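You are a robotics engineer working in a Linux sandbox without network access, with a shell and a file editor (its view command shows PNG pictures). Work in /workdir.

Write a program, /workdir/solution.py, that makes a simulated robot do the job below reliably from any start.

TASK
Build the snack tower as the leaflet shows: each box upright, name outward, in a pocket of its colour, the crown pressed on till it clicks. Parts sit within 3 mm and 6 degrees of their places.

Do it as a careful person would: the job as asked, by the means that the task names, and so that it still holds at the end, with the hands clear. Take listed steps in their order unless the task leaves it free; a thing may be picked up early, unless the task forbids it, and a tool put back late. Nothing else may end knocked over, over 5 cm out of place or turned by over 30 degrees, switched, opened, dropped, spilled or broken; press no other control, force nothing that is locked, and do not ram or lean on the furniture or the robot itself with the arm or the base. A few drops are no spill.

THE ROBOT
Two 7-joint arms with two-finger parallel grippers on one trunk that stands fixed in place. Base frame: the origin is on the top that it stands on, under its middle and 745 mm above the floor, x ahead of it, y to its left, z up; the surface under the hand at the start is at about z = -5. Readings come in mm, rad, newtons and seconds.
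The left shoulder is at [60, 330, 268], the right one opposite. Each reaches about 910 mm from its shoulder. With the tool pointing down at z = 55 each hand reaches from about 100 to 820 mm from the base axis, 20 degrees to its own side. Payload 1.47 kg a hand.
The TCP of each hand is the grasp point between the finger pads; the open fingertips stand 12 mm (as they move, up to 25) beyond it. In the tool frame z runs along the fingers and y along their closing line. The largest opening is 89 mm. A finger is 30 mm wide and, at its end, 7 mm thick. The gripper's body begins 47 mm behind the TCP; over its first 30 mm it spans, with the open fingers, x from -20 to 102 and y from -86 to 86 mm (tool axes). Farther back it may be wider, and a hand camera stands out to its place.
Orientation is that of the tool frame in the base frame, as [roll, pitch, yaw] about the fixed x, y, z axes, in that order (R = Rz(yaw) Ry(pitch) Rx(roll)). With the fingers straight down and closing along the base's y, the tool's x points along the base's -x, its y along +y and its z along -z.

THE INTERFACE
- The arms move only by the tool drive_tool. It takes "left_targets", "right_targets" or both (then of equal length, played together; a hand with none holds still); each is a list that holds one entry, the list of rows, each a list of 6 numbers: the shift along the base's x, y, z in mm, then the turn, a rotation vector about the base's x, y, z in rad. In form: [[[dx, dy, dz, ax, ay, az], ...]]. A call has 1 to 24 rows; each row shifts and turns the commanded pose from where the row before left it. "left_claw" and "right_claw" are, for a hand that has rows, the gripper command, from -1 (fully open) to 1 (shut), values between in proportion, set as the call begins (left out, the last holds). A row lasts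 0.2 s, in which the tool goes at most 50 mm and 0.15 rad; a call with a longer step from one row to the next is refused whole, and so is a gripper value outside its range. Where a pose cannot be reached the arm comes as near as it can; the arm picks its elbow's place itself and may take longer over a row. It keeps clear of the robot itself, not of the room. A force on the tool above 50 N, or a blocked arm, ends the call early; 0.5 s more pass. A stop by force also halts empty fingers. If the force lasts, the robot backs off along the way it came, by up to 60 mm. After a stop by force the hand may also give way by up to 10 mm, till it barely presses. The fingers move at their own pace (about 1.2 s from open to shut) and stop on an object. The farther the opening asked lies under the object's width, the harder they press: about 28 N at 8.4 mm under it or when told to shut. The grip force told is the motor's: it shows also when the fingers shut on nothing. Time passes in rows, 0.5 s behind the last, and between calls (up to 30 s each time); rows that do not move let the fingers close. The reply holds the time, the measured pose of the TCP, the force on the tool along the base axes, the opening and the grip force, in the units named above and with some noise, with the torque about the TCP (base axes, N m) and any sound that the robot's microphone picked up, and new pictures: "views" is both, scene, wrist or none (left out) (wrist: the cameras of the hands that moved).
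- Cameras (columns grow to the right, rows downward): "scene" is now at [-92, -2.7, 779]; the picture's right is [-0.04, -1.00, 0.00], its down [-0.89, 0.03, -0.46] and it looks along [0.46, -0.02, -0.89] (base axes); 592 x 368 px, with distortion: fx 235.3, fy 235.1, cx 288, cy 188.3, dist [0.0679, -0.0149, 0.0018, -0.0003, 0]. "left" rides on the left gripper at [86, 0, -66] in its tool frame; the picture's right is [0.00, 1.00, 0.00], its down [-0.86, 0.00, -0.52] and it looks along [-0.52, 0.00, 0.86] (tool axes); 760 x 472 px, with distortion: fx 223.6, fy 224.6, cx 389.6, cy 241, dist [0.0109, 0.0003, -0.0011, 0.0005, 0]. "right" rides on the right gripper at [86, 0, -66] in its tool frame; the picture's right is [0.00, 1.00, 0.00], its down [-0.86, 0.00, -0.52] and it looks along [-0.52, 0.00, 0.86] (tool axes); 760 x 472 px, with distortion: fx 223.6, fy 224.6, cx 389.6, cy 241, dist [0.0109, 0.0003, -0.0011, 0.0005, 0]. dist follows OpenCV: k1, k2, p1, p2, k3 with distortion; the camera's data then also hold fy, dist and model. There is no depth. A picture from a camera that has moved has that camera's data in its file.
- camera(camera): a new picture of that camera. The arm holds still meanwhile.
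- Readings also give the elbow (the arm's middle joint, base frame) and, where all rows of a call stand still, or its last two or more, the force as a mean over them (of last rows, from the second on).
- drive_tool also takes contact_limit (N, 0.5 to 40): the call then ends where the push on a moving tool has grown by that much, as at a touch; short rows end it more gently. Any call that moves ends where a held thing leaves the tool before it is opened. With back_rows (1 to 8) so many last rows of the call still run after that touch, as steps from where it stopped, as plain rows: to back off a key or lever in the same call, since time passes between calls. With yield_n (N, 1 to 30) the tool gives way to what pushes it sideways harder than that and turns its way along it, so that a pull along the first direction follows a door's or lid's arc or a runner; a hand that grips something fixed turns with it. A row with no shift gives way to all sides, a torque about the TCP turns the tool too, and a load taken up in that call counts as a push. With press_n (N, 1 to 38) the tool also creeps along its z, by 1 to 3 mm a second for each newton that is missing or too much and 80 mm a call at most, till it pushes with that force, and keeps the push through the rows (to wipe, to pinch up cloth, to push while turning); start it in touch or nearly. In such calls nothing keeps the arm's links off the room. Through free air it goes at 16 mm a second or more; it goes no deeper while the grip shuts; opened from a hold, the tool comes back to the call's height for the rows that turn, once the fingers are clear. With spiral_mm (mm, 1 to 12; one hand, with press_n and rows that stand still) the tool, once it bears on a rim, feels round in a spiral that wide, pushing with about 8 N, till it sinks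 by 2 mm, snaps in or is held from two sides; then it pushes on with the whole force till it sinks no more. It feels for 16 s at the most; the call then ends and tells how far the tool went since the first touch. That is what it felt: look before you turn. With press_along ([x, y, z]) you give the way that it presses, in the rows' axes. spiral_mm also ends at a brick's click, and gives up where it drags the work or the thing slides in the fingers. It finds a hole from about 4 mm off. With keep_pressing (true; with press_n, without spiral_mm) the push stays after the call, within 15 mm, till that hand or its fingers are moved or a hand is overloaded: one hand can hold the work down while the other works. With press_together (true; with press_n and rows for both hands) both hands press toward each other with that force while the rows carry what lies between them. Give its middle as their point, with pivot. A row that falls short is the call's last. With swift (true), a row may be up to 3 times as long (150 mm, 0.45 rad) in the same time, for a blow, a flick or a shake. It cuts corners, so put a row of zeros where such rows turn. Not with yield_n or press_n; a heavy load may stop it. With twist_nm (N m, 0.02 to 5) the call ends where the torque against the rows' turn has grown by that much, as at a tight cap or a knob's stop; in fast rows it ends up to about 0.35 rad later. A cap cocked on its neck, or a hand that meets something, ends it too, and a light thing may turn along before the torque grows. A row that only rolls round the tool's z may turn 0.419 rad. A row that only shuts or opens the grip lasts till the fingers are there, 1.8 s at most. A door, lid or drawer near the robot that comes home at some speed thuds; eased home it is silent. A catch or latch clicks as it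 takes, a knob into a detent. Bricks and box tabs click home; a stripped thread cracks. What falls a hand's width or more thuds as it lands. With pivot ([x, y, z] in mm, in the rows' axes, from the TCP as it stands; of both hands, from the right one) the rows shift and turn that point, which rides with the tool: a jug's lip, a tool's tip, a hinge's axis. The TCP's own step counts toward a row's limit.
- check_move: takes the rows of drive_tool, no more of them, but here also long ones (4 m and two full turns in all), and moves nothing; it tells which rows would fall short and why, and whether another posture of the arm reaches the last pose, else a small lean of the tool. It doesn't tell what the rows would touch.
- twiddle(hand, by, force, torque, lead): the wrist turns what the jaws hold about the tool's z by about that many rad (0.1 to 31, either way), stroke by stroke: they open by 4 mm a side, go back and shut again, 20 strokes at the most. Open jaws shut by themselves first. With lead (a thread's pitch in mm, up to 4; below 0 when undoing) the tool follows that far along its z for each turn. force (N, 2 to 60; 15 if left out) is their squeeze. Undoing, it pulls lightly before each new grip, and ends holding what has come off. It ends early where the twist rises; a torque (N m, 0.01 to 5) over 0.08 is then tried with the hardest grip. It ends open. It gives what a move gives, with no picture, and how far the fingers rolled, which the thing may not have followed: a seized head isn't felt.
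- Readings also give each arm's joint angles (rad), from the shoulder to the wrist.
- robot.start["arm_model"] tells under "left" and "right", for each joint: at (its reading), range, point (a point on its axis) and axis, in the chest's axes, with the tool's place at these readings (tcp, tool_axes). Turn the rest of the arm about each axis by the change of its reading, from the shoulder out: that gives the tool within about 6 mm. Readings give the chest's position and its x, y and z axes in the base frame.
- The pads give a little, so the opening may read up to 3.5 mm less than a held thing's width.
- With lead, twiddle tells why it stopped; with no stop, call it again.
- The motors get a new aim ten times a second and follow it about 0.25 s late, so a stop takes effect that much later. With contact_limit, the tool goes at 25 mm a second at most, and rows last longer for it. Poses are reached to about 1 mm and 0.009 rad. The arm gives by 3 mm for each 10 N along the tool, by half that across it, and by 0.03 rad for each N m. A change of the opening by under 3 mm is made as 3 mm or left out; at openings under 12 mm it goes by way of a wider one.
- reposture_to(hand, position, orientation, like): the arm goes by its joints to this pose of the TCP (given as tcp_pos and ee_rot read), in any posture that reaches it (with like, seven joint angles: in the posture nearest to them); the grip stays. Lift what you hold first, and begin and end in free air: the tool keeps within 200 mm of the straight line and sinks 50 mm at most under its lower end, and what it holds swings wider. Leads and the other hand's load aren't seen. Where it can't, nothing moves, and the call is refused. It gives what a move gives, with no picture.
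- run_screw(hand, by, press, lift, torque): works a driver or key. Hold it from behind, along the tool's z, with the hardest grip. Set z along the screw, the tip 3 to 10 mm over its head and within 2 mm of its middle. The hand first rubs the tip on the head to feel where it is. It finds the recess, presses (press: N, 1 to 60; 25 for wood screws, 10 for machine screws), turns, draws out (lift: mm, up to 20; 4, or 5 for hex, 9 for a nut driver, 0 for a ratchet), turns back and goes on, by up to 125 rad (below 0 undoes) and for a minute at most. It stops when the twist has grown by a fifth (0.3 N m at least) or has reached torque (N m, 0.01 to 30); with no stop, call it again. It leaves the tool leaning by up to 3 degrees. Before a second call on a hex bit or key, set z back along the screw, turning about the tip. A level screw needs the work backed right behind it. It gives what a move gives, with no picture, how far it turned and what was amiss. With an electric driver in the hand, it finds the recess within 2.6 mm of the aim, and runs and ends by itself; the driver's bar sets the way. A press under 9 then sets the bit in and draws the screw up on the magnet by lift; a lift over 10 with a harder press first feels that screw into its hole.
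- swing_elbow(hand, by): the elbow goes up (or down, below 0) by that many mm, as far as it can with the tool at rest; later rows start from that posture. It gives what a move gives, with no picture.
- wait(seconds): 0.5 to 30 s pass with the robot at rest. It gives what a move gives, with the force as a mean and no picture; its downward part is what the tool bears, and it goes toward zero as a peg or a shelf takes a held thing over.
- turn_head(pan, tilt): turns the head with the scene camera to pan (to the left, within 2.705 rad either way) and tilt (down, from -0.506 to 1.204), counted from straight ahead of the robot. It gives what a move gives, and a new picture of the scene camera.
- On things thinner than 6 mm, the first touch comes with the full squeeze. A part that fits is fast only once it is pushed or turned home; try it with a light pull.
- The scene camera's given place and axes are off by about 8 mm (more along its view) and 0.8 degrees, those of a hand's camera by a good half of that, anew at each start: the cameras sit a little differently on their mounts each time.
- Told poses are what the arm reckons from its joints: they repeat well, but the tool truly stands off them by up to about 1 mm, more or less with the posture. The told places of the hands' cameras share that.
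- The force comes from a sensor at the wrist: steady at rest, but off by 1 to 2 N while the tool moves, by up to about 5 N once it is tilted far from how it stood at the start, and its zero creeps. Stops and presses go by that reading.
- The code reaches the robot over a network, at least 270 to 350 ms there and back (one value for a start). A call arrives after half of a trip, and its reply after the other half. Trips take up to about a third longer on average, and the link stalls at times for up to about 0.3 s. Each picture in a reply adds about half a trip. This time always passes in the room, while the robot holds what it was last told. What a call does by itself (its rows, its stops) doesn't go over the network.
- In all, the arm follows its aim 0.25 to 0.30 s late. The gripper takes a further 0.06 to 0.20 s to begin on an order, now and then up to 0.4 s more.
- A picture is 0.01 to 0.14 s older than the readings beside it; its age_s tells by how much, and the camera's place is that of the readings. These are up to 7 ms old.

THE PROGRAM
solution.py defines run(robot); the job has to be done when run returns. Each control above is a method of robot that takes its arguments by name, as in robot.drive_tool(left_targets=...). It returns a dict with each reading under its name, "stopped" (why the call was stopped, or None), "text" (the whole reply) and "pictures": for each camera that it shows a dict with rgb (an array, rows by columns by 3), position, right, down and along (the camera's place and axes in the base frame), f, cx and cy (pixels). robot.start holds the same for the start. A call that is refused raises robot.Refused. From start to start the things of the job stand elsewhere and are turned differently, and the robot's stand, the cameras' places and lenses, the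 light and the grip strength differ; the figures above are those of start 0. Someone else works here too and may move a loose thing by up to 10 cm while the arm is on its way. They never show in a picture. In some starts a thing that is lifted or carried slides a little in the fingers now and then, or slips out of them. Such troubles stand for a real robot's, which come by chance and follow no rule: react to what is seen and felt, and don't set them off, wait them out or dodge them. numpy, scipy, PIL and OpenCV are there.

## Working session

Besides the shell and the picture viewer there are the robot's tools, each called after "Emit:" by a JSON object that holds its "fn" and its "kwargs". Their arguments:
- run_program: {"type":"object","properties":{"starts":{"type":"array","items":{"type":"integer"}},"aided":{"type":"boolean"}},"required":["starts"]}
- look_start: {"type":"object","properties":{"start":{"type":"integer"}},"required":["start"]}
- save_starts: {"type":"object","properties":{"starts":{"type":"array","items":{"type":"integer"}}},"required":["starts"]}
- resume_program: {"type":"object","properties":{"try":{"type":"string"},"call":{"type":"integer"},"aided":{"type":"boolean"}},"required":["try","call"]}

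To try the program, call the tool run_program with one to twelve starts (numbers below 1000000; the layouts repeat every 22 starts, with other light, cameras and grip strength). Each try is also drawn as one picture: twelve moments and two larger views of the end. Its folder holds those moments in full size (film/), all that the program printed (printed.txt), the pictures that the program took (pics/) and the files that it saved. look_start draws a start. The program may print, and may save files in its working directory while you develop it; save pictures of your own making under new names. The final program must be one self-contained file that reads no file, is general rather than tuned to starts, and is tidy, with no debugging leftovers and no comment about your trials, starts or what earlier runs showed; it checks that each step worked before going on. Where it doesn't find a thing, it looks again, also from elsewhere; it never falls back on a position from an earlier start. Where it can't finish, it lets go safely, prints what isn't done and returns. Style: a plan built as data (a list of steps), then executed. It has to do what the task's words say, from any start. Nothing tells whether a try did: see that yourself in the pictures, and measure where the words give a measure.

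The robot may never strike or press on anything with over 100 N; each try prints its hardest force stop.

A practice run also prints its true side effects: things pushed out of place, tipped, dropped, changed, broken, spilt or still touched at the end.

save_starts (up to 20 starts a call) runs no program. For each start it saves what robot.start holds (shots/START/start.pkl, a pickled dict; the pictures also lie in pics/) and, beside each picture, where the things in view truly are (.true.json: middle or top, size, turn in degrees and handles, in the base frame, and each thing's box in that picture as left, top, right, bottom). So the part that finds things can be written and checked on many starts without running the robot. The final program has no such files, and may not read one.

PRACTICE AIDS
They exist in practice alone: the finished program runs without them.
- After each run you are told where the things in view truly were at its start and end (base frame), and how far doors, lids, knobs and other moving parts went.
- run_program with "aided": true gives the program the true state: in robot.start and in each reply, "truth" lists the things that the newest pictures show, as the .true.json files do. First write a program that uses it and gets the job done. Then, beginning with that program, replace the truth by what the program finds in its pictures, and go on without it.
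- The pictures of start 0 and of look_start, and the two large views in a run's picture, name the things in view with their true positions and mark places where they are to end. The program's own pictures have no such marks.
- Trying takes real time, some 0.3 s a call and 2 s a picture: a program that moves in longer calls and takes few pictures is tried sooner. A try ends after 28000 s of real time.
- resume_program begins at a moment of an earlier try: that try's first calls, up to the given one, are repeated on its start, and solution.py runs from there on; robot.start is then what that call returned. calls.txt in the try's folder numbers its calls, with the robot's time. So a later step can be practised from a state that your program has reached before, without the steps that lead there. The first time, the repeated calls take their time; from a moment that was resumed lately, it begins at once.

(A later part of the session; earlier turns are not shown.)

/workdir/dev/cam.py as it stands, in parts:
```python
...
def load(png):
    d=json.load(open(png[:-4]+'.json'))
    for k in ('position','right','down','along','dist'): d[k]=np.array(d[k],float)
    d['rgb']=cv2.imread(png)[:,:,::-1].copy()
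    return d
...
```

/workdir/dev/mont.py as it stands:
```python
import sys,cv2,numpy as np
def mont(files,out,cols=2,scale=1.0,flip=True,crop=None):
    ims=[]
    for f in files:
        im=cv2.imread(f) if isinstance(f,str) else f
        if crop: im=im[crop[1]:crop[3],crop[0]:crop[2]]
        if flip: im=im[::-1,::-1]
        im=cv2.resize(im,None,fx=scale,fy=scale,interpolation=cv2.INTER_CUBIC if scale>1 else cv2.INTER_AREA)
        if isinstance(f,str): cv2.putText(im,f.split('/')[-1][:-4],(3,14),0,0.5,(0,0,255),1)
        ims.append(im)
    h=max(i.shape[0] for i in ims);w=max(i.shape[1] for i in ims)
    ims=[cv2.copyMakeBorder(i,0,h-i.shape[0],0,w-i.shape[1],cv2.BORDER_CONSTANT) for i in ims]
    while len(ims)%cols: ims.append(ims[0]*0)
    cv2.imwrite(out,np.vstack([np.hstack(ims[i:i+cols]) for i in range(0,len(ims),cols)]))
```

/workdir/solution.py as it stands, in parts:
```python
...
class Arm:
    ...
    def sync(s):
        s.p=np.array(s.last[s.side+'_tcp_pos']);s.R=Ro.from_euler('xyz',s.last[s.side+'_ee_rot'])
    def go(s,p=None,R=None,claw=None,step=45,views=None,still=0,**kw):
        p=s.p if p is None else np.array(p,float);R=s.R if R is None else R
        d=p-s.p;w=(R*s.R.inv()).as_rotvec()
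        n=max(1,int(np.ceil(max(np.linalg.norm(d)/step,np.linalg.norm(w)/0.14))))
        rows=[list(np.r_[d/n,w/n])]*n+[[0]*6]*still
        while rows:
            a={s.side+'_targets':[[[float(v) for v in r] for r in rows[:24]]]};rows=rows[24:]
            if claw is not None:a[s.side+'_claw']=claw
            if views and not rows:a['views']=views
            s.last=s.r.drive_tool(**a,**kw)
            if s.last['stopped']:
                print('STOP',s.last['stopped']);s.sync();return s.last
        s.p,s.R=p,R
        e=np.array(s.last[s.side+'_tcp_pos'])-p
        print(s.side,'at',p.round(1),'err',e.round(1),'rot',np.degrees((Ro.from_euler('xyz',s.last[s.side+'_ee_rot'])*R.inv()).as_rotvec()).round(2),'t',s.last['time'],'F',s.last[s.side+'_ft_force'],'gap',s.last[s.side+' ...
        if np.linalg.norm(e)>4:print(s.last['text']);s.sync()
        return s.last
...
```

View /tmp/a.png

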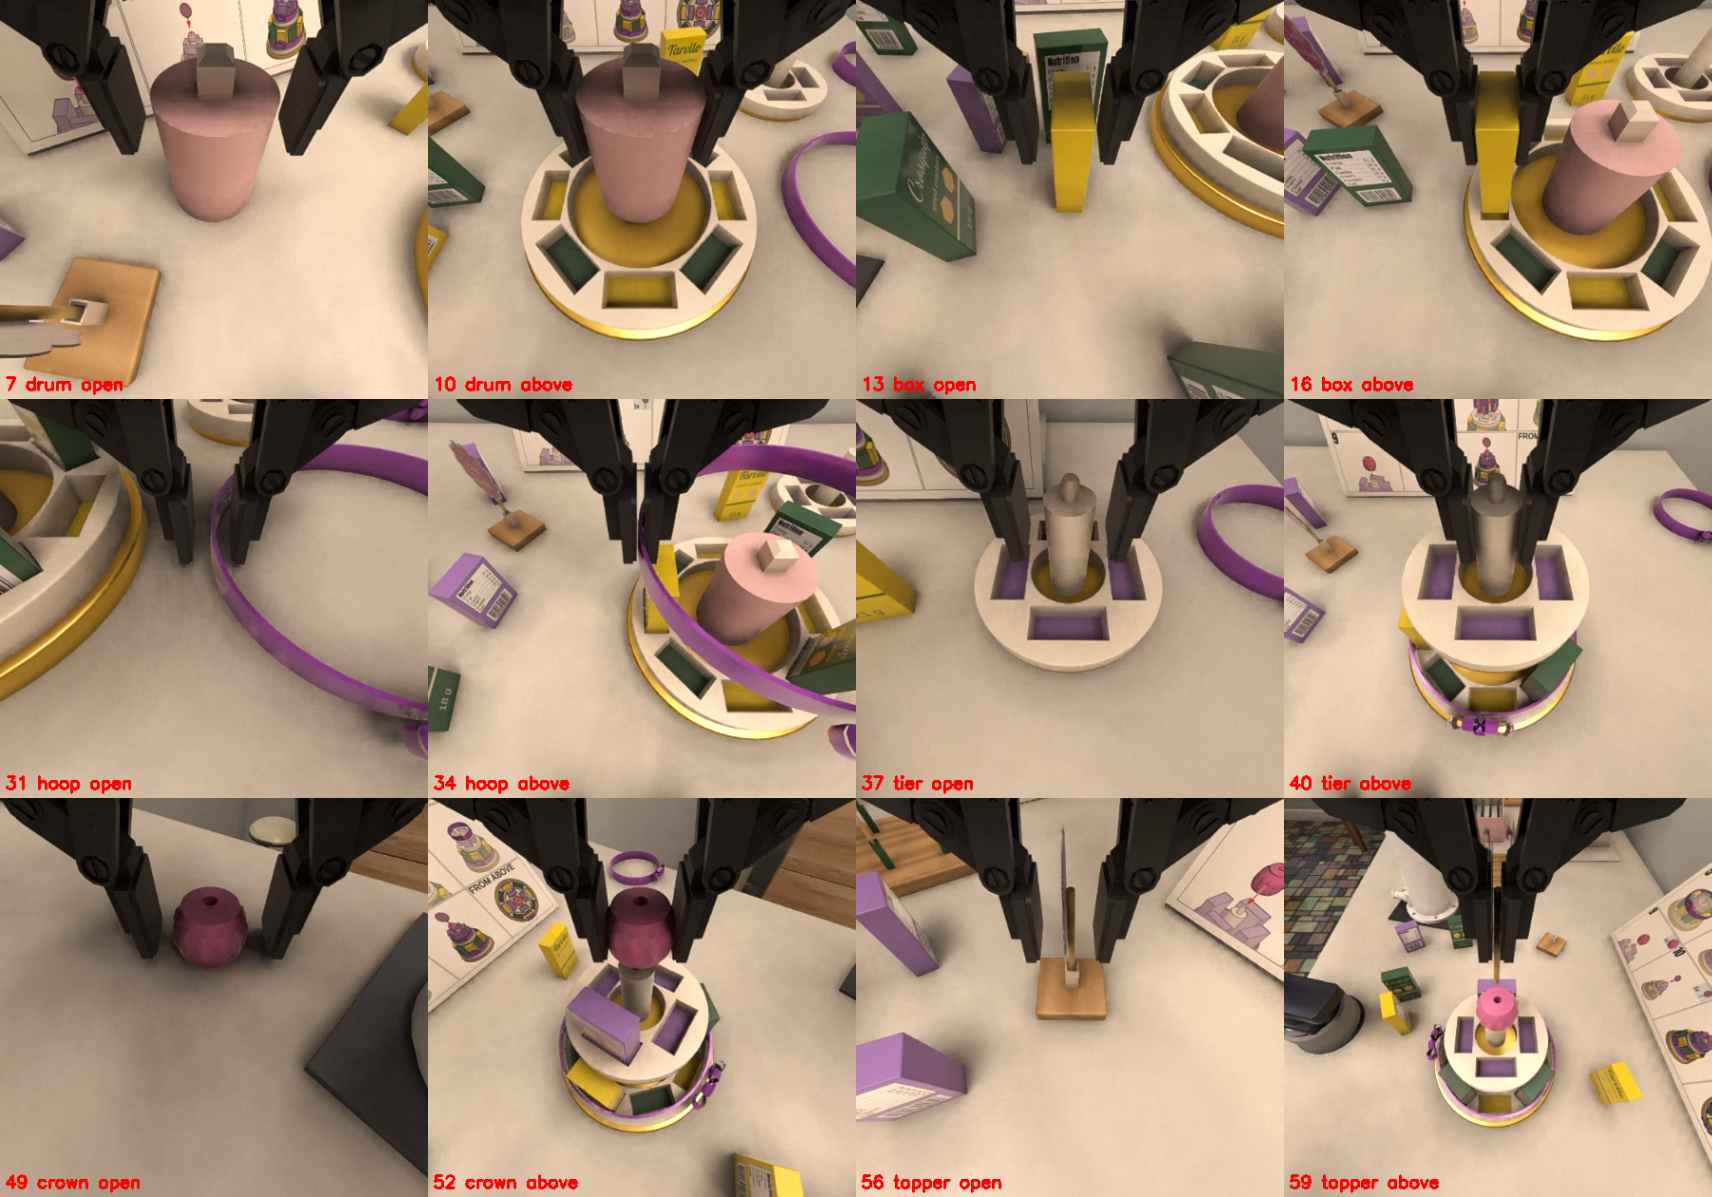

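```bash
cd /workdir && cat > src/00_head.py <<'E'
"""Builds the snack tower of the leaflet with the two arms and their hand cameras.

The job is the list PLAN.  For each step the part is found in the pictures, a grip is chosen
that works both where it stands and where it belongs, and the result is checked by sight.
Lengths are in mm, angles in rad and poses are 4x4 matrices.  A part's own frame has its
origin under its middle, z up and its front (name, bow, sign) towards -y.
"""
from collections import namedtuple
from functools import lru_cache

import cv2
import numpy as np
from scipy.spatial import cKDTree
from scipy.spatial.transform import Rotation

E
cat > src/10_math.py <<'E'

# ---------------------------------------------------------------- geometry

X, Y, Z = np.eye(3)
DEG = np.pi / 180
CHANCE = np.random.default_rng(0)
inverse = np.linalg.inv


def length(vectors):
    return np.linalg.norm(vectors, axis=-1)


def unit(vectors):
    return vectors / np.maximum(length(vectors), 1e-9)[..., None]


def turn(axis, angle):
    """Rotation matrices about axis 0, 1 or 2."""
    angle = np.asarray(angle, float)
    i, j = (axis + 1) % 3, (axis + 2) % 3
    matrix = np.zeros(angle.shape + (3, 3))
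    matrix[..., axis, axis] = 1
    matrix[..., i, i] = matrix[..., j, j] = np.cos(angle)
    matrix[..., j, i] = np.sin(angle)
    matrix[..., i, j] = -matrix[..., j, i]
    return matrix


def frame(shift=(0, 0, 0), rotation=np.eye(3)):
    shift = np.asarray(shift, float)
    pose = np.zeros(np.broadcast_shapes(shift.shape[:-1], rotation.shape[:-2]) + (4, 4))
    pose[..., :3, :3], pose[..., :3, 3], pose[..., 3, 3] = rotation, shift, 1
    return pose


def spin(angle):
    return frame(rotation=turn(2, angle))


def rotated(pose, vectors):
    return vectors @ np.swapaxes(pose[..., :3, :3], -1, -2)


def carried(pose, points):
    return rotated(pose, np.atleast_2d(points)) + pose[..., None, :3, 3]


def nudged(pose, twist):
    """The pose shifted by twist[:3] and turned by twist[3:] about its origin, in outer axes."""
    twist = np.array(twist, float)
    rotation = Rotation.from_rotvec(twist[..., 3:]).as_matrix()
    return frame(pose[:3, 3] + twist[..., :3], rotation @ pose[:3, :3])


def twist_between(start, end):
    rotation = Rotation.from_matrix(end[:3, :3] @ start[:3, :3].T)
    return np.r_[end[:3, 3] - start[:3, 3], rotation.as_rotvec()]


def apart(first, second):
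    """Distance and angle between two poses."""
    twist = twist_between(first, second)
    return length(twist[:3]), length(twist[3:])


def spread(span, pitch):
    """Evenly spaced fractions of a span, about one pitch apart."""
    count = max(1, round(span / pitch))
    return (np.arange(count) + 0.5) / count


def lattice(*axes):
    return np.stack(np.meshgrid(*axes, indexing="ij"), -1).reshape(-1, len(axes))

E
cat > src/20_shapes.py <<'E'

# ---------------------------------------------------------------- shapes of the parts

(UNSEEN, PALE, OTHER, YELLOW, GREEN, LILAC, VIOLET, PINK, MAGENTA, WOOD,
 GOLD, LABEL, ANY) = range(13)


class Shape:
    """A rigid thing as coloured patches, edges and the solids that hide what is behind it.

    A patch is its middle, its area vector and its colour.  An edge point is its place, its
    direction and, for the outline of a round surface, the normal of that surface.
    """

    def __init__(self):
        self.patches, self.edges = np.zeros((0, 7)), np.zeros((0, 9))
        self.blocks, self.rounds = [], []

    def add_patches(self, points, areas, colour):
        areas = np.broadcast_to(areas, points.shape)
        self.patches = np.r_[self.patches, np.c_[points, areas, np.full(len(points), colour)]]

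    def line(self, start, end, pitch=4):
        start, way = np.asarray(start, float), np.subtract(end, start)
        points = start + (0.08 + 0.84 * spread(length(way), pitch))[:, None] * way
        self.edges = np.r_[self.edges, np.c_[points, 0 * points + unit(way), 0 * points]]

    def circle(self, radius, height):
        axes = turn(2, 2 * np.pi * spread(10 * np.sqrt(radius), 1))
        points = radius * axes[..., 0] + height * Z
        self.edges = np.r_[self.edges, np.c_[points, axes[..., 1], 0 * points]]

    def rectangle(self, middle, u, v, pitch=4):
        corners = middle + np.array([u + v, v - u, -u - v, u - v])
        for k in range(4):
            self.line(corners[k - 1], corners[k], pitch)

    def face(self, middle, u, v, colour):
        """A flat patchwork with half sides u and v that faces along u x v."""
        steps = 2 * lattice(spread(2 * length(u), 5), spread(2 * length(v), 5)) - 1
        self.add_patches(middle + steps @ [u, v], 4 * np.cross(u, v) / len(steps), colour)

    def block(self, low, high, colour, edged=True):
        middle, half = np.add(low, high) / 2, np.diag(np.subtract(high, low) / 2)
        self.blocks.append((low, high))
        for k in range(3):
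            u, v, w = half[k - 2], half[k - 1], half[k]
            self.face(middle + w, u, v, colour)
            self.face(middle - w, v, u, colour)
            for corner in (u + v, v - u, -u - v, u - v) if edged else ():
                self.line(middle + corner - w, middle + corner + w)

    def lathe(self, profile, colour, outlined=False):
        """A surface of revolution; its profile (radius, height) runs from foot to top."""
        for (r0, z0), (r1, z1) in zip(profile, profile[1:]):
            span = np.hypot(r1 - r0, z1 - z0)
            fractions = spread(span, 5)
            for fraction in fractions:
                radius, height = r0 + fraction * (r1 - r0), z0 + fraction * (z1 - z0)
                for pitch in (5, radius * 5 * DEG)[:1 + outlined]:
                    out = turn(2, 2 * np.pi * spread(2 * np.pi * radius, pitch))[..., 0]
                    points, normals = radius * out + height * Z, (z1 - z0) * out - (r1 - r0) * Z
                    if pitch == 5:
                        share = 2 * np.pi * radius / len(out) / len(fractions)
                        self.add_patches(points, normals * share, colour)
                    else:
                        along = unit((r1 - r0) * out + (z1 - z0) * Z)
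                        self.edges = np.r_[self.edges, np.c_[points, along, unit(normals)]]

    def hides(self, points, eye, grown):
        """Which points the solids, grown by so much, hide from the eye (all in own frame)."""
        rays = eye - points + 1e-7
        hidden = np.zeros(len(points), bool)
        for low, high in self.blocks:
            a, b = (np.subtract(low, grown) - points) / rays, (np.add(high, grown) - points) / rays
            near, far = np.minimum(a, b).max(1), np.maximum(a, b).min(1)
            hidden |= np.maximum(near, 0) < np.minimum(far, 1)
        flat = (rays[:, :2] ** 2).sum(1)
        nearest = -(points[:, :2] * rays[:, :2]).sum(1) / flat
        for radius, foot, top, hollow in self.rounds:
            radius = radius if hollow else radius + grown
            square = nearest ** 2 - ((points[:, :2] ** 2).sum(1) - radius ** 2) / flat
            half = np.sqrt(np.maximum(square, 0))
            a, b = ((level - points[:, 2]) / rays[:, 2] for level in (foot - grown, top + grown))
            near, far = np.minimum(a, b).clip(0, 1), np.maximum(a, b).clip(0, 1)
            if hollow:
                hit = np.any([(near < t) & (t < far) for t in (nearest - half, nearest + half)], 0)
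            else:
                hit = np.maximum(near, nearest - half) < np.minimum(far, nearest + half)
            hidden |= hit & (square > 0)
        return hidden


def add_pockets(shape, colours, radius, floor, top):
    for k, colour in enumerate(colours):
        along, inward, _ = turn(2, 2 * np.pi * k / len(colours)).T
        middle = -radius * inward
        offsets = shape.patches[:, :3] - middle
        inside = (abs(offsets @ along) < 23) & (abs(offsets @ inward) < 11)
        shape.patches[inside, 6] = ANY
        shape.rectangle(middle + top * Z, 22.4 * along, 10.4 * inward, 6)
        shape.face(middle + floor * Z, 22 * along, 10 * inward, colour)


def base_shape():
    shape = Shape()
    shape.lathe([(95, 0), (95, 14), (88.5, 14)], GOLD)
    shape.lathe([(88.5, 14), (88.5, 30), (55.4, 30)], PALE)
    shape.lathe([(50, 14), (12, 14)], GOLD)
    shape.block((-7, -7, 14), (7, 7, 28), ANY, edged=False)
    add_pockets(shape, (YELLOW, GREEN) * 4, 68, 14, 30)
    shape.circle(88.5, 30)
    shape.circle(55.4, 30)
    shape.rounds.append((88.5, 0, 30, False))
    return shape


def drum_shape():
    shape = Shape()
    shape.lathe([(10, 0), (28, 0)], PINK)
    shape.lathe([(28, 0), (28, 79)], PINK, outlined=True)
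    shape.lathe([(28, 79), (10, 79)], PINK)
    shape.block((-7, -7, 79), (7, 7, 92.3), ANY)
    shape.rectangle(92.3 * Z, 7 * X, 7 * Y, 2)
    shape.circle(28, 79)
    shape.circle(28, 0.5)
    shape.rounds.append((28, 0, 79, False))
    return shape


def tier_shape():
    shape = Shape()
    shape.lathe([(12, 0), (61, 0), (61, 6)], GOLD)
    shape.lathe([(59, 6), (59, 19.7), (24.7, 19.7)], PALE)
    shape.lathe([(24, 6), (13, 6)], GOLD)
    shape.lathe([(12, 20), (12, 72)], ANY, outlined=True)
    shape.lathe([(12, 72), (4, 72), (4, 82)], ANY)
    add_pockets(shape, (LILAC,) * 4, 37, 6, 19.7)
    for radius, height in ((59, 19.7), (24.7, 19.7), (12, 72)):
        shape.circle(radius, height)
    shape.rounds += [(59, 0, 19.7, False), (12, 0, 72, False)]
    return shape


def box_shape(colour, height):
    shape = Shape()
    shape.block((-21, -9, 0), (21, 9, height), colour)
    x, y, z = shape.patches[:, :3].T
    shape.patches[(y > 8.9) & (abs(x) < 17) & (z > 5) & (z < height - 5), 6] = LABEL
    return shape


def hoop_shape(radius, height, bow_width, bow_height):
    shape, inner = Shape(), radius - 2.5
    shape.lathe([(radius, 0), (radius, height), (inner, height), (inner, 0)], VIOLET)
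    shape.block((-bow_width / 2, -radius - 12, 2), (bow_width / 2, -radius, bow_height), VIOLET,
                edged=False)
    for ring in ((radius, height), (inner, height), (radius, 0), (inner, 0)):
        shape.circle(*ring)
    shape.rounds.append((radius - 1.25, 0, height, True))
    return shape


def crown_shape():
    shape = Shape()
    shape.lathe([(5, 0), (14, 0)], MAGENTA)
    shape.lathe([(14, 0), (17.5, 6), (19.3, 14), (18, 22), (14, 28.6), (3.2, 30.7)], MAGENTA)
    for ring in ((3.2, 30.7), (14, 28.6)):
        shape.circle(*ring)
    shape.rounds += [(18, 5, 22, False), (14, 0, 28.6, False)]
    return shape


def holder_shape():
    shape = Shape()
    shape.block((-25, -25, 0), (25, 25, 12), WOOD)
    shape.block((-4.5, -4.5, 12), (4.5, 4.5, 32), ANY, edged=False)
    return shape


def tip_reach(gap):
    """How far the fingertips stand beyond the TCP."""
    return np.interp(gap, (0, 15, 30, 45, 60, 75, 89), (25, 25.6, 25.3, 24, 21.6, 17.6, 12))


@lru_cache(maxsize=None)
def hand_shape(gap):
    shape, tip, half = Shape(), tip_reach(gap), gap / 2
    shape.blocks.append(((-30, -54, -160), (27, 54, -47)))
    for side in (-1, 1):
        for inner, outer, back, front in ((0, 7, 10, 0), (0, 13, 50, 10), (-8, 30, 70, 44),
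                                          (0, 52, 95, 55)):
            y0, y1 = sorted((side * (half + inner), side * (half + outer)))
            shape.blocks.append(((-15, y0, tip - back), (15, y1, tip - front)))
        shape.line((-15, side * half, tip - 32), (-15, side * half, tip - 3), 2)
        shape.line((-12, side * half, tip), (12, side * half, tip), 2)
    return shape

E
cat > src/30_views.py <<'E'

# ---------------------------------------------------------------- pictures

class Lens:
    """What is learnt about one hand camera: how it truly sits on its mount."""

    def __init__(self):
        self.error = np.zeros(6)
        self.mount = np.eye(4)

    def shift(self, step):
        self.error = self.error + step
        self.mount = nudged(np.eye(4), self.error)


class View:
    """One picture of a hand camera, with the hand and the arms as they stood."""

    def __init__(self, picture, lens, tool, gap, balls):
        axes = np.array([picture[name] for name in ("right", "down", "along")], float).T
        self.told = frame(picture["position"], Rotation.from_matrix(axes).as_matrix())
        self.focal = np.array([picture["f"], picture.get("fy", picture["f"])], float)
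        self.centre = np.array([picture["cx"], picture["cy"]], float)
        self.distortion = np.array(picture.get("dist", np.zeros(5)), float)
        self.rgb = np.ascontiguousarray(picture["rgb"], np.uint8)
        self.size = np.array(self.rgb.shape[1::-1])
        self.lens, self.tool, self.hand, self.balls = lens, tool, hand_shape(round(gap)), balls

    @property
    def eye(self):
        return self.told @ self.lens.mount

    def project(self, points):
        """Pixels and depths of points."""
        eye = self.eye
        local = (points - eye[:3, 3]) @ eye[:3, :3]
        depth = np.maximum(local[..., 2], 1e-3)
        x, y = (local[..., 0] / depth).clip(-3, 3), (local[..., 1] / depth).clip(-3, 3)
        k1, k2, p1, p2, k3 = self.distortion
        square = np.minimum(x * x + y * y, 5)
        scale = 1 + square * (k1 + square * (k2 + square * k3)) + 2 * (p1 * y + p2 * x)
        bent = np.stack([x * scale + p2 * square, y * scale + p1 * square], -1)
        return bent * self.focal + self.centre, depth

    def shows(self, points, bodies):
        """Which points are in the picture and hidden by neither the robot nor the bodies."""
        pixels, _ = self.project(points)
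        shown = ((pixels > 6) & (pixels < self.size - 7)).all(1)
        eye = self.eye[:3, 3]
        rays, centres = points - eye, self.balls[:, :3] - eye
        ahead = np.clip(unit(rays) @ centres.T, 0, length(rays)[:, None])
        shown &= ((centres ** 2).sum(1) - 2 * ahead * (unit(rays) @ centres.T) + ahead ** 2
                  > self.balls[:, 3] ** 2).all(1)
        for shape, pose, grown in [(self.hand, self.tool, 0.7)] + bodies:
            if shown.any():
                back = inverse(pose)
                shown[shown] = ~shape.hides(carried(back, points[shown]), carried(back, eye), grown)
        return shown


class EdgeSearch:
    """The steps in colour that lie across a shape's edges, near where a pose puts them."""

    def __init__(self, view, shape, pose, reach, bodies):
        eye = view.eye
        points = carried(pose, shape.edges[:, :3])
        ways, normals = rotated(pose, shape.edges[:, 3:6]), rotated(pose, shape.edges[:, 6:])
        sight = unit(points - eye[:3, 3])
        keep = (abs((sight * normals).sum(1)) <= 0.044 * length(np.cross(sight, ways)))
        keep &= abs((sight * ways).sum(1)) < 0.97
        keep[keep] = view.shows(points[keep], [(shape, pose, -0.7)] + bodies)
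        self.points, ways = points[keep], ways[keep]
        self.count = len(ways)
        if not self.count:
            return
        pixels, depth = view.project(self.points)
        motion = view.project(self.points[:, None] + 0.01 * np.eye(3))[0] - pixels[:, None]
        along = unit(np.einsum("ni,nij->nj", ways, motion))
        across = along[:, ::-1] * (-1, 1)
        self.slopes = 100 * np.einsum("nij,nj->ni", motion, across)
        self.half = int(np.clip(reach * view.focal[0] / np.median(depth), 2, 40) * 2) + 4
        offsets = np.arange(-self.half - 2, self.half + 3) / 2
        image, profile = view.rgb.astype(np.float32), 0
        for aside in (-1, 0, 1):
            track = (pixels + aside * along)[:, None] + offsets[:, None] * across[:, None]
            profile += cv2.remap(image, track.astype(np.float32), None, cv2.INTER_CUBIC,
                                 borderMode=cv2.BORDER_REPLICATE) / 3
        profile = cv2.GaussianBlur(profile, (7, 1), 1.1)
        change = length(profile[:, 2:] - profile[:, :-2])
        before, here, after = change[:, :-2], change[:, 1:-1], change[:, 2:]
        contrast = here / (profile[:, 2:-2].mean(2) + 40)
        self.strength = (here > before) * (here >= after) * ((contrast - 0.02) / 0.06).clip(0, 1)
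        self.places = offsets[2:-2] + (after - before) / 4 / np.maximum(
            2 * here - before - after, 1e-3)
        self.pixels, self.across = pixels, across

    def jacobian(self, origin):
        """Pixels across each edge for a twist of the shape about the origin."""
        return np.c_[self.slopes, np.cross(self.points - origin, self.slopes)]

    def votes(self, shifts, blur):
        """How many edge points meet a step, for each row of shifts."""
        bell = np.exp(-0.5 * (np.arange(-12, 13) / 2 / blur) ** 2)
        wide = np.pad(self.strength, ((0, 0), (13, 13)))
        near = (np.lib.stride_tricks.sliding_window_view(wide, 25, 1) * bell).max(2)
        index = np.rint(2 * shifts + self.half + 1).clip(0, near.shape[1] - 1).astype(int)
        return near[np.arange(self.count), index].sum(-1)

    def nearest(self, shift, blur):
        """Place and weight of the likeliest step for each edge point after a shift."""
        weights = self.strength * np.exp(-0.5 * ((self.places - shift[:, None]) / blur) ** 2)
        best = np.arange(self.count), weights.argmax(1)
        return self.places[best], weights[best]


Fit = namedtuple("Fit", "pose support count")


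def fit_edges(views, shape, pose, freedom, bodies=()):
    """The pose that lays the shape's edges on those seen.

    The rows of freedom are the twists by which the pose may well be off.
    """
    freedom = freedom[length(freedom) > 0]
    corners = rotated(pose, shape.edges[::5, :3])[:, None]
    doubt = length(freedom[:, :3] + np.cross(freedom[:, 3:], corners)).max()
    total, support, count = np.zeros(len(freedom)), 0.0, 0
    for reach, scales in ((2.5 * doubt, (1, 0.5, 0.2)), (2, ())):
        now = nudged(pose, total @ freedom)
        searches = [EdgeSearch(view, shape, now, reach, list(bodies)) for view in views]
        searches = [search for search in searches if search.count]
        count = sum(search.count for search in searches)
        if count < 8:
            return Fit(pose, 0.0, count)
        slopes = [search.jacobian(now[:3, 3]) @ freedom.T for search in searches]
        step = 0 * total
        for scale in scales:
            tries = np.r_[[step], step + scale * CHANCE.normal(size=(700, len(step)))]
            votes = sum(search.votes(tries @ slope.T, np.clip(scale * search.half / 16, 0.7, 2))
                        for search, slope in zip(searches, slopes))
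            step = tries[np.argmax(votes / count - 0.006 * (tries ** 2).sum(1))]
        matrix = np.concatenate(slopes)
        for blur in (1.5, 1.2, 1, 0.8, 0.8):
            places, weights = np.concatenate(
                [search.nearest(slope @ step, blur) for search, slope in zip(searches, slopes)], 1)
            weighted = matrix.T * weights
            step = np.linalg.solve(weighted @ matrix + np.eye(len(step)), weighted @ places - total)
        total, support = total + step, weights.mean()
    return Fit(nudged(pose, total @ freedom), support, count)


def loose(sideways, turning, upward=0.0, leaning=0.0):
    """The freedom of a thing that stands: mm sideways and upward, degrees otherwise."""
    return np.diag([sideways, sideways, upward, leaning * DEG, leaning * DEG, turning * DEG])

E
cat > build.sh <<'E'
#!/bin/bash
cd /workdir; cat src/*.py > dev/sol.py
if [ "$1" = final ]; then cp dev/sol.py solution.py; elif [ -n "$1" ]; then cat dev/sol.py "$@" > solution.py; fi
E
chmod +x build.sh; ./build.sh
cat > dev/d.py <<'E'
import pickle,time,sys
from sol import *
from mont import mont
np.set_printoptions(suppress=True,precision=2,linewidth=170)
def toolof(r,s): return frame(r[s+'_tcp_pos'],Rotation.from_euler('xyz',r[s+'_ee_rot']).as_matrix())
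def views_of(log,lenses):
    V=[]
    for l in log:
        s=l.get('side','left')
        if 'reply' in l: t,g=toolof(l['reply'],s),l['reply'][s+'_finger_gap']
        elif 'pos' in l: t,g=frame(l['pos'],Rotation.from_euler('xyz',l['rot']).as_matrix()),l.get('gap',89)
        else: t,g=frame((0,0,2000)),89
        v=View(l['pic'],lenses[s],t,g,np.zeros((0,4)));v.side=s;V.append(v)
    return V
def truepose(t):
    T=frame([*t['centre'][:2],t['foot_top_z'][0]],turn(2,t['yaw']*DEG))
    return T@frame((0,6.2,0)) if 'hoop' in t['name'] else T
def overlay(v,shape,pose,bodies=[],S=400,r=None,text=''):
    e=EdgeSearch(v,shape,pose,2,bodies)
    uv=v.project(carried(pose,shape.edges[:,:3]))[0].clip(0,v.size);ctr=(uv.max(0)+uv.min(0))/2;r=r or (uv.max(0)-uv.min(0)).max()/2+10;k=S/(2*r)
    M=np.array([[-k,0,S/2+k*ctr[0]],[0,-k,S/2+k*ctr[1]]])
    im=cv2.warpAffine(v.rgb[:,:,::-1].copy(),M,(S,S),flags=cv2.INTER_CUBIC)
    if e.count:
        pl,w=e.nearest(np.zeros(e.count),.8)
        for q,ww in zip(e.pixels@M[:,:2].T+M[:,2],w): cv2.circle(im,(int(round(q[0])),int(round(q[1]))),1,(255,255,0) if ww>.4 else (0,0,255),-1)
    cv2.putText(im,text,(3,14),0,.5,(0,0,255),1)
    return im
def xyzw(T): return np.r_[T[:3,3],np.degrees(np.arctan2(T[1,0],T[0,0])),np.degrees(np.arccos(np.clip(T[2,2],-1,1)))].round(1)
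def lens0():
    L={'left':Lens(),'right':Lens()};c=pickle.load(open('c0.pkl','rb'))[2];L['left'].shift(np.r_[c[:3],c[3:]/100]);return L
E
cat > dev/t1.py <<'E'
from d import *
V=views_of(pickle.load(open('../runs/005_start0/log.pkl','rb')),lens0())
ims=[]
for name,sh,ids,p in (('drum',drum_shape(),[0,1,2],(428,194,77)),('base',base_shape(),range(9,18),(293,7,-77)),('tier',tier_shape(),range(18,22),(506,-117,-77)),('hoop',hoop_shape(85,20,52,38),[22,23,24],(342,-203.5,-77)),('crown',crown_shape(),[27,28,29,30],(207,-282,0)),('holder',holder_shape(),range(3,9),(347,275,-22))):
    t=time.time();vs=[V[i] for i in ids]
    f=fit_edges(vs,sh,frame((p[0]+2,p[1]-2,-5),turn(2,(p[2]+3)*DEG)),loose(3,4,1.5))
    print(name,xyzw(f.pose),f.support.round(2),f.count,round(time.time()-t,2))
    ims+=[overlay(v,sh,f.pose) for v in (vs[0],vs[-1])]
mont(ims,'/tmp/a.png',4,flip=False)
E
cd dev; python3 t1.py
```

```text
Traceback (most recent call last):
  File "/workdir/dev/t1.py", line 2, in <module>
    V=views_of(pickle.load(open('../runs/005_start0/log.pkl','rb')),lens0())
  File "/workdir/dev/d.py", line 10, in views_of
    if 'reply' in l: t,g=toolof(l['reply'],s),l['reply'][s+'_finger_gap']
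                         ~~~~~~^^^^^^^^^^^^^^
  File "/workdir/dev/d.py", line 5, in toolof
    def toolof(r,s): return frame(r[s+'_tcp_pos'],Rotation.from_euler('xyz',r[s+'_ee_rot']).as_matrix())
                                  ~^^^^^^^^^^^^^^
KeyError: 'left_tcp_pos'
```

View /tmp/a.png

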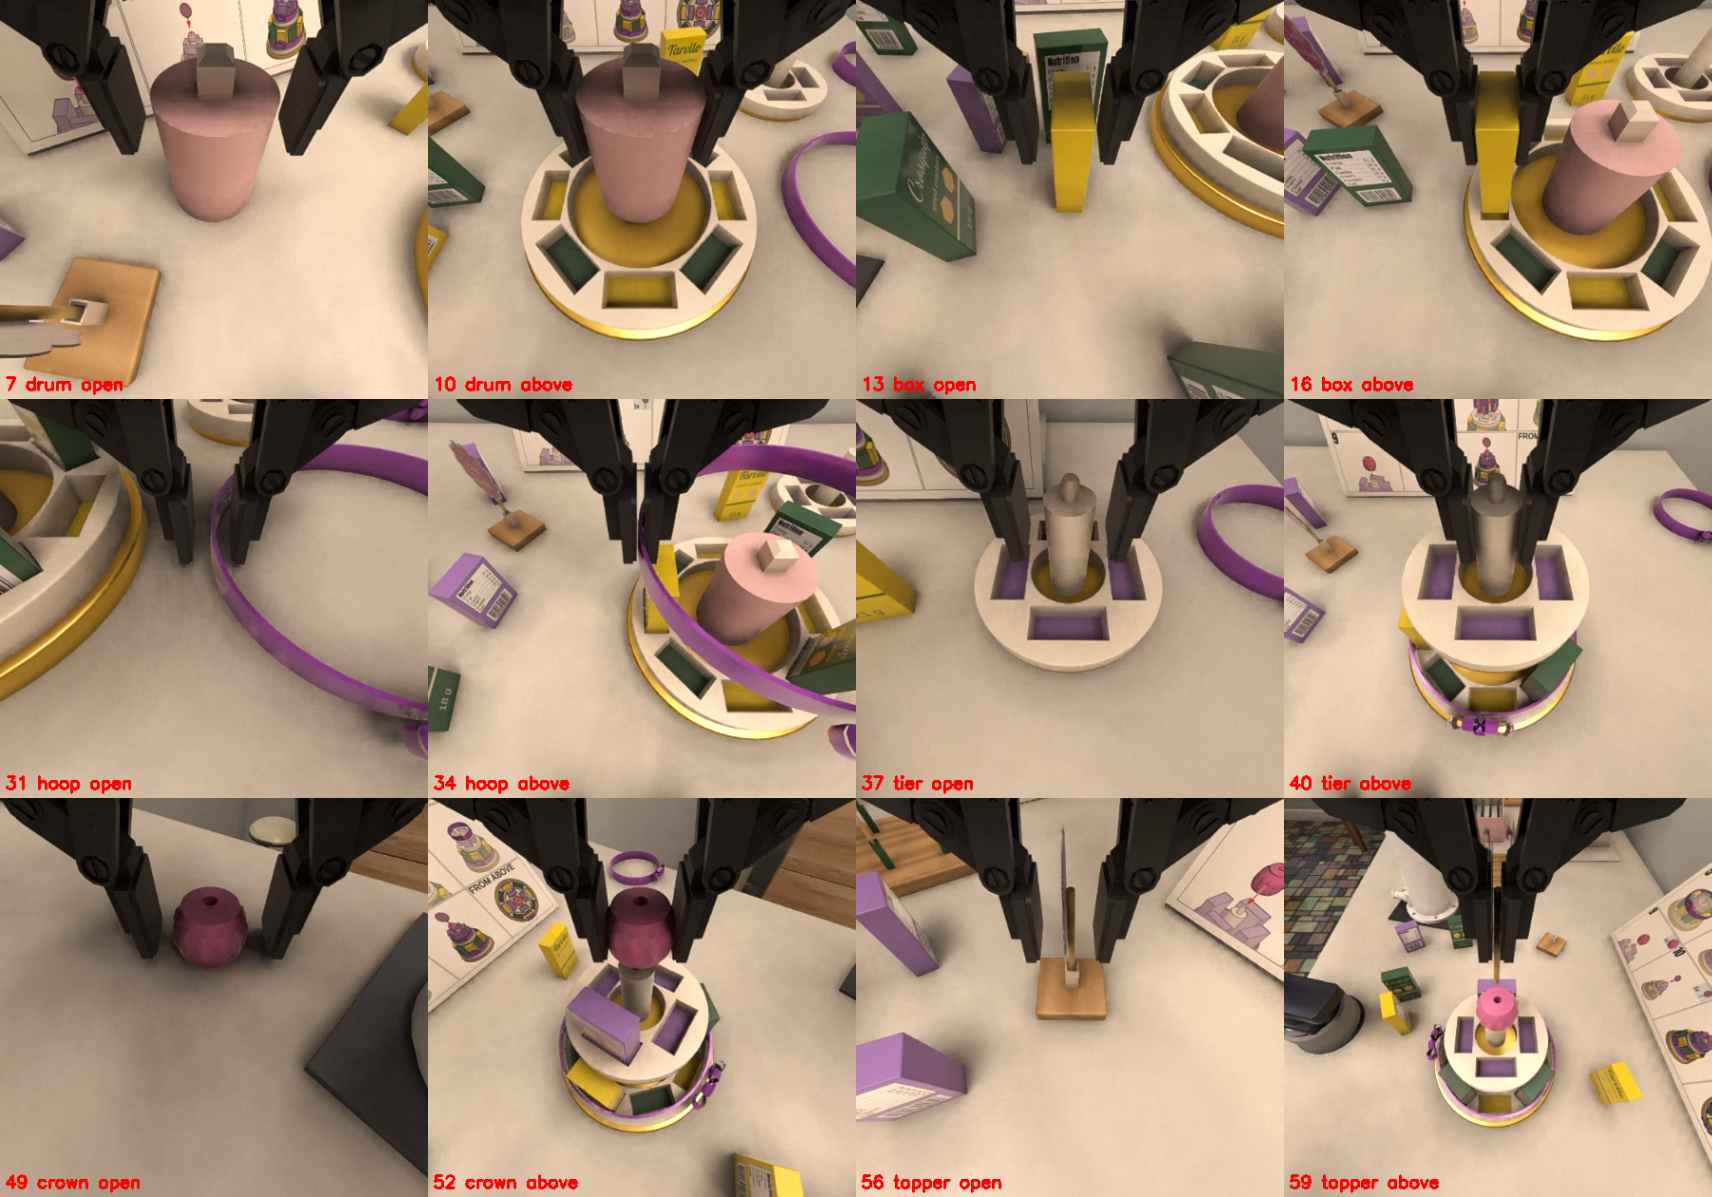

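```bash
cd /workdir/dev && rm /tmp/a.png; python3 - <<'E'
s=open('d.py').read()
s=s.replace("if 'reply' in l:","if s+'_tcp_pos' in l.get('reply',{}):").replace("else: t,g=frame((0,0,2000)),89","else: t,g=frame(l['pic']['position'],np.array([l['pic'][k] for k in ('right','down','along')]).T)@inverse(frame((86.7,.2,-65.8),np.array([[0,1,0],[-.857,0,-.515],[-.515,0,.857]]).T)),89")
open('d.py','w').write(s)
E
python3 t1.py
```

```text
drum [428.2 194.7  -5.4  77.4   0. ] 0.77 531 0.03
base [294.    7.1  -5.2 -76.8   0. ] 0.89 2838 0.23
tier [ 506.7 -117.4   -4.7  -77.2    0. ] 0.66 967 0.05
hoop [ 343.2 -203.4   -8.2  -74.     0. ] 0.5 812 0.05
crown [ 216.3 -285.1   -5.3    3.     0. ] 0.76 220 0.02
holder [351.4 273.4  -4.9 -20.5   0. ] 0.4 475 0.03
```

View /tmp/a.png

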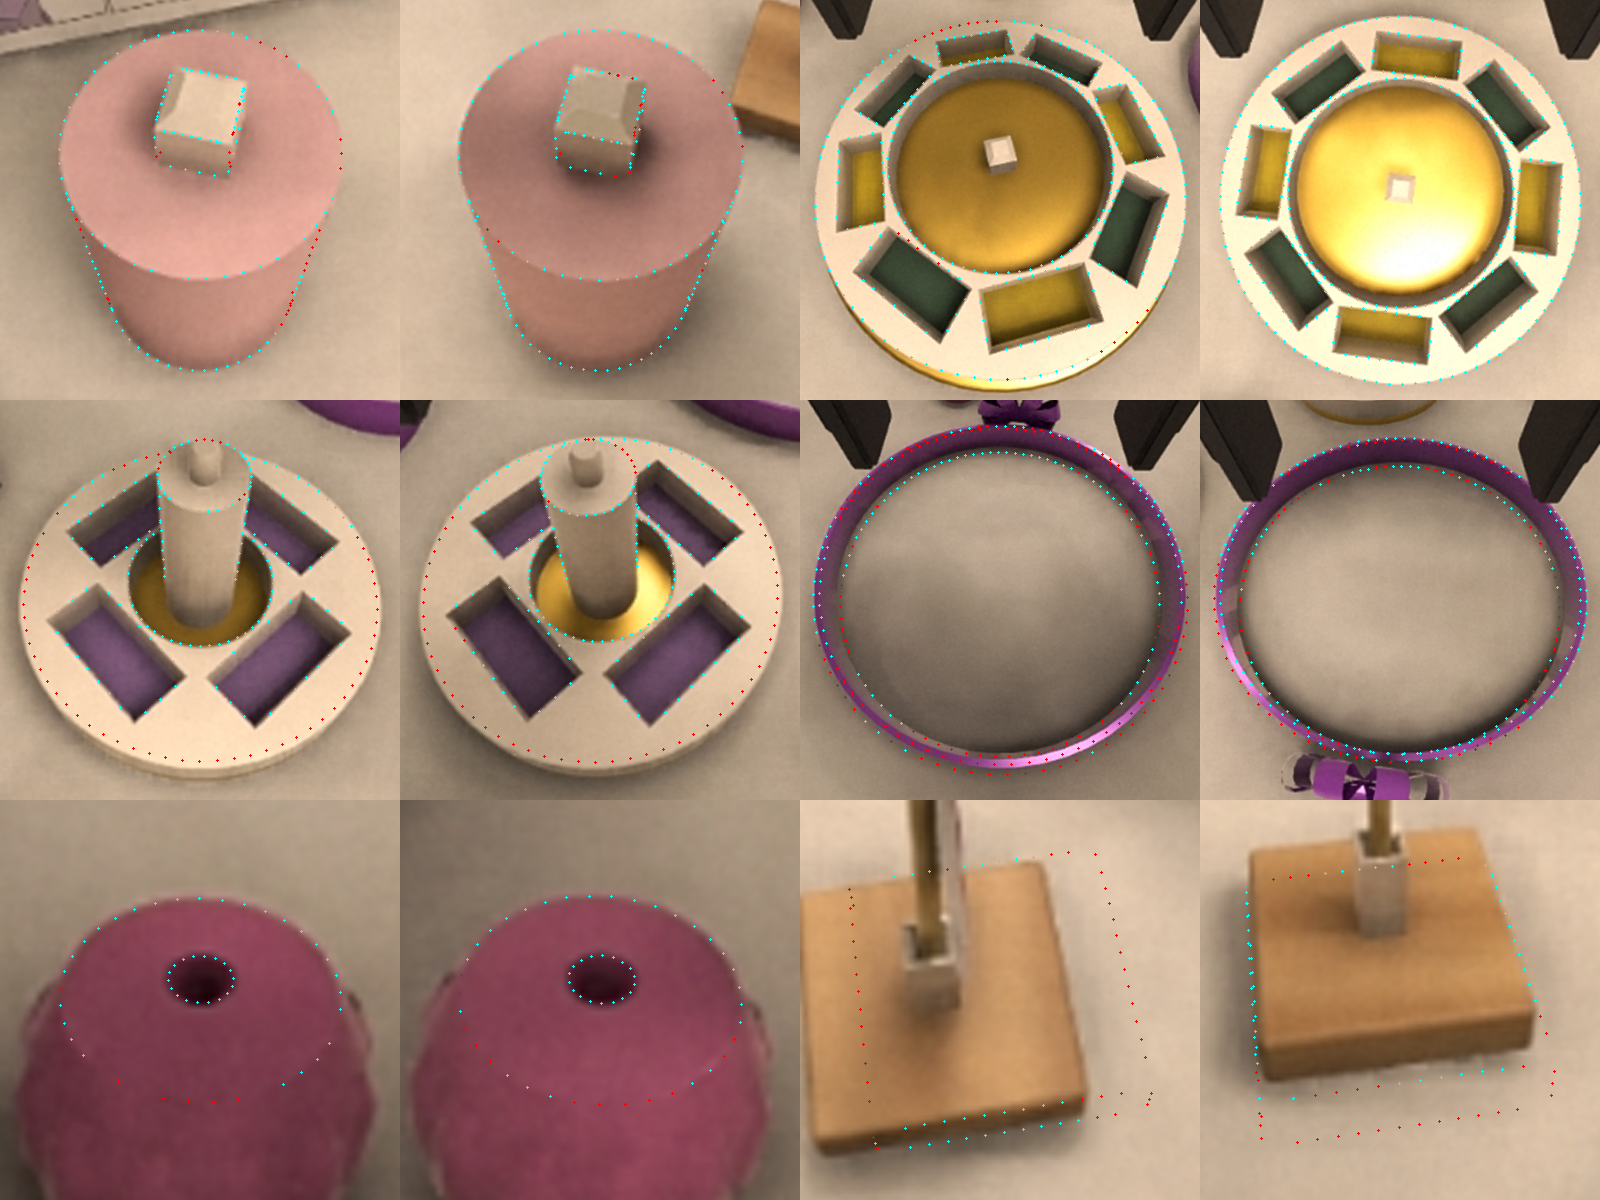

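```bash
cd /workdir/dev && cat >> d.py <<'E'
def ortho(v,o,ex,ey,w,h,k,step=10):
    U,W=np.meshgrid((np.arange(int(w*k))-w*k/2)/k,(h*k-np.arange(int(h*k)))/k)
    P=np.array(o)+U[...,None]*np.array(ex)+W[...,None]*np.array(ey)
    im=cv2.remap(v.rgb[:,:,::-1].copy(),v.project(P)[0].astype(np.float32),None,cv2.INTER_CUBIC);ov=im.copy()
    if step:
        for z in range(0,int(h),step): cv2.line(ov,(0,int((h-z)*k)),(im.shape[1],int((h-z)*k)),(255,255,0),1)
        for x in range(-int(w/2)//step*step,int(w/2)+1,step): cv2.line(ov,(int((x+w/2)*k),0),(int((x+w/2)*k),im.shape[0]),(255,255,0) if x else (0,0,255),1)
    return cv2.addWeighted(im,.65,ov,.35,0)
E
cat > t2.py <<'E'
from d import *
V=views_of(pickle.load(open('../runs/005_start0/log.pkl','rb')),lens0());W=views_of(pickle.load(open('../runs/008_start0/log.pkl','rb')),lens0())
vs=[V[i] for i in (22,23,24,25,26)]+[W[31]];res=[]
for R in (84,84.5,85,85.5):
  for r in (81.5,82,82.5,83):
    for h in (14,15,16,17,18,20):
        s=Shape()
        for c in ((R,h),(r,h),(R,0),(r,0)):s.circle(*c)
        s.rounds.append(((R+r)/2,0,h,True))
        f=fit_edges(vs,s,frame((343,-203.5,-4.8)),loose(1,0,.5));res.append((f.support.round(3),R,r,h,xyzw(f.pose)))
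for r in sorted(res,key=lambda r:-r[0])[:6]:print(r)
T=frame((343,-203.5,-4.8),turn(2,-77*DEG));ims=[]
for i in (25,26,24,22): ims.append(ortho(V[i],carried(T,[0,-91,0])[0],T[:3,0],Z,80,50,5))
for i in (25,26,24,23): ims.append(ortho(V[i],carried(T,[0,-110,25])[0],T[:3,0],T[:3,1],80,50,5))
f=fit_edges(V[3:9],holder_shape(),frame((347,275,-5),turn(2,-22*DEG)),loose(8,4,1));print(xyzw(f.pose),f.support)
ims+=[overlay(V[i],holder_shape(),f.pose,r=75) for i in (3,4,6,8)]
for i in (25,26,29,30):
    c=np.array([216.3,-285.1,-5]);d=unit((c-V[i].eye[:3,3])*[1,1,0]);ims.append(ortho(V[i],c-10*Z,np.cross(d,Z),Z,60,60,6.6))
mont(ims,'/tmp/a.png',4,flip=False)
E
python3 t2.py
```

```text
(np.float64(0.726), 84, 82, 17, array([ 342.7, -203.7,   -3.9,    0. ,    0. ]))
(np.float64(0.711), 84, 82, 16, array([ 342.8, -203.7,   -3.2,    0. ,    0. ]))
(np.float64(0.679), 84, 82, 18, array([ 342.6, -203.7,   -4.6,    0. ,    0. ]))
(np.float64(0.675), 84.5, 82, 16, array([ 342.9, -203.7,   -3.4,    0. ,    0. ]))
(np.float64(0.67), 84, 81.5, 16, array([ 342.7, -203.8,   -2.9,    0. ,    0. ]))
(np.float64(0.665), 84.5, 82, 17, array([ 342.9, -203.7,   -4.1,    0. ,    0. ]))
[361.4 269.7  -5.  -20.7   0. ] 0.7599417485650167
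```

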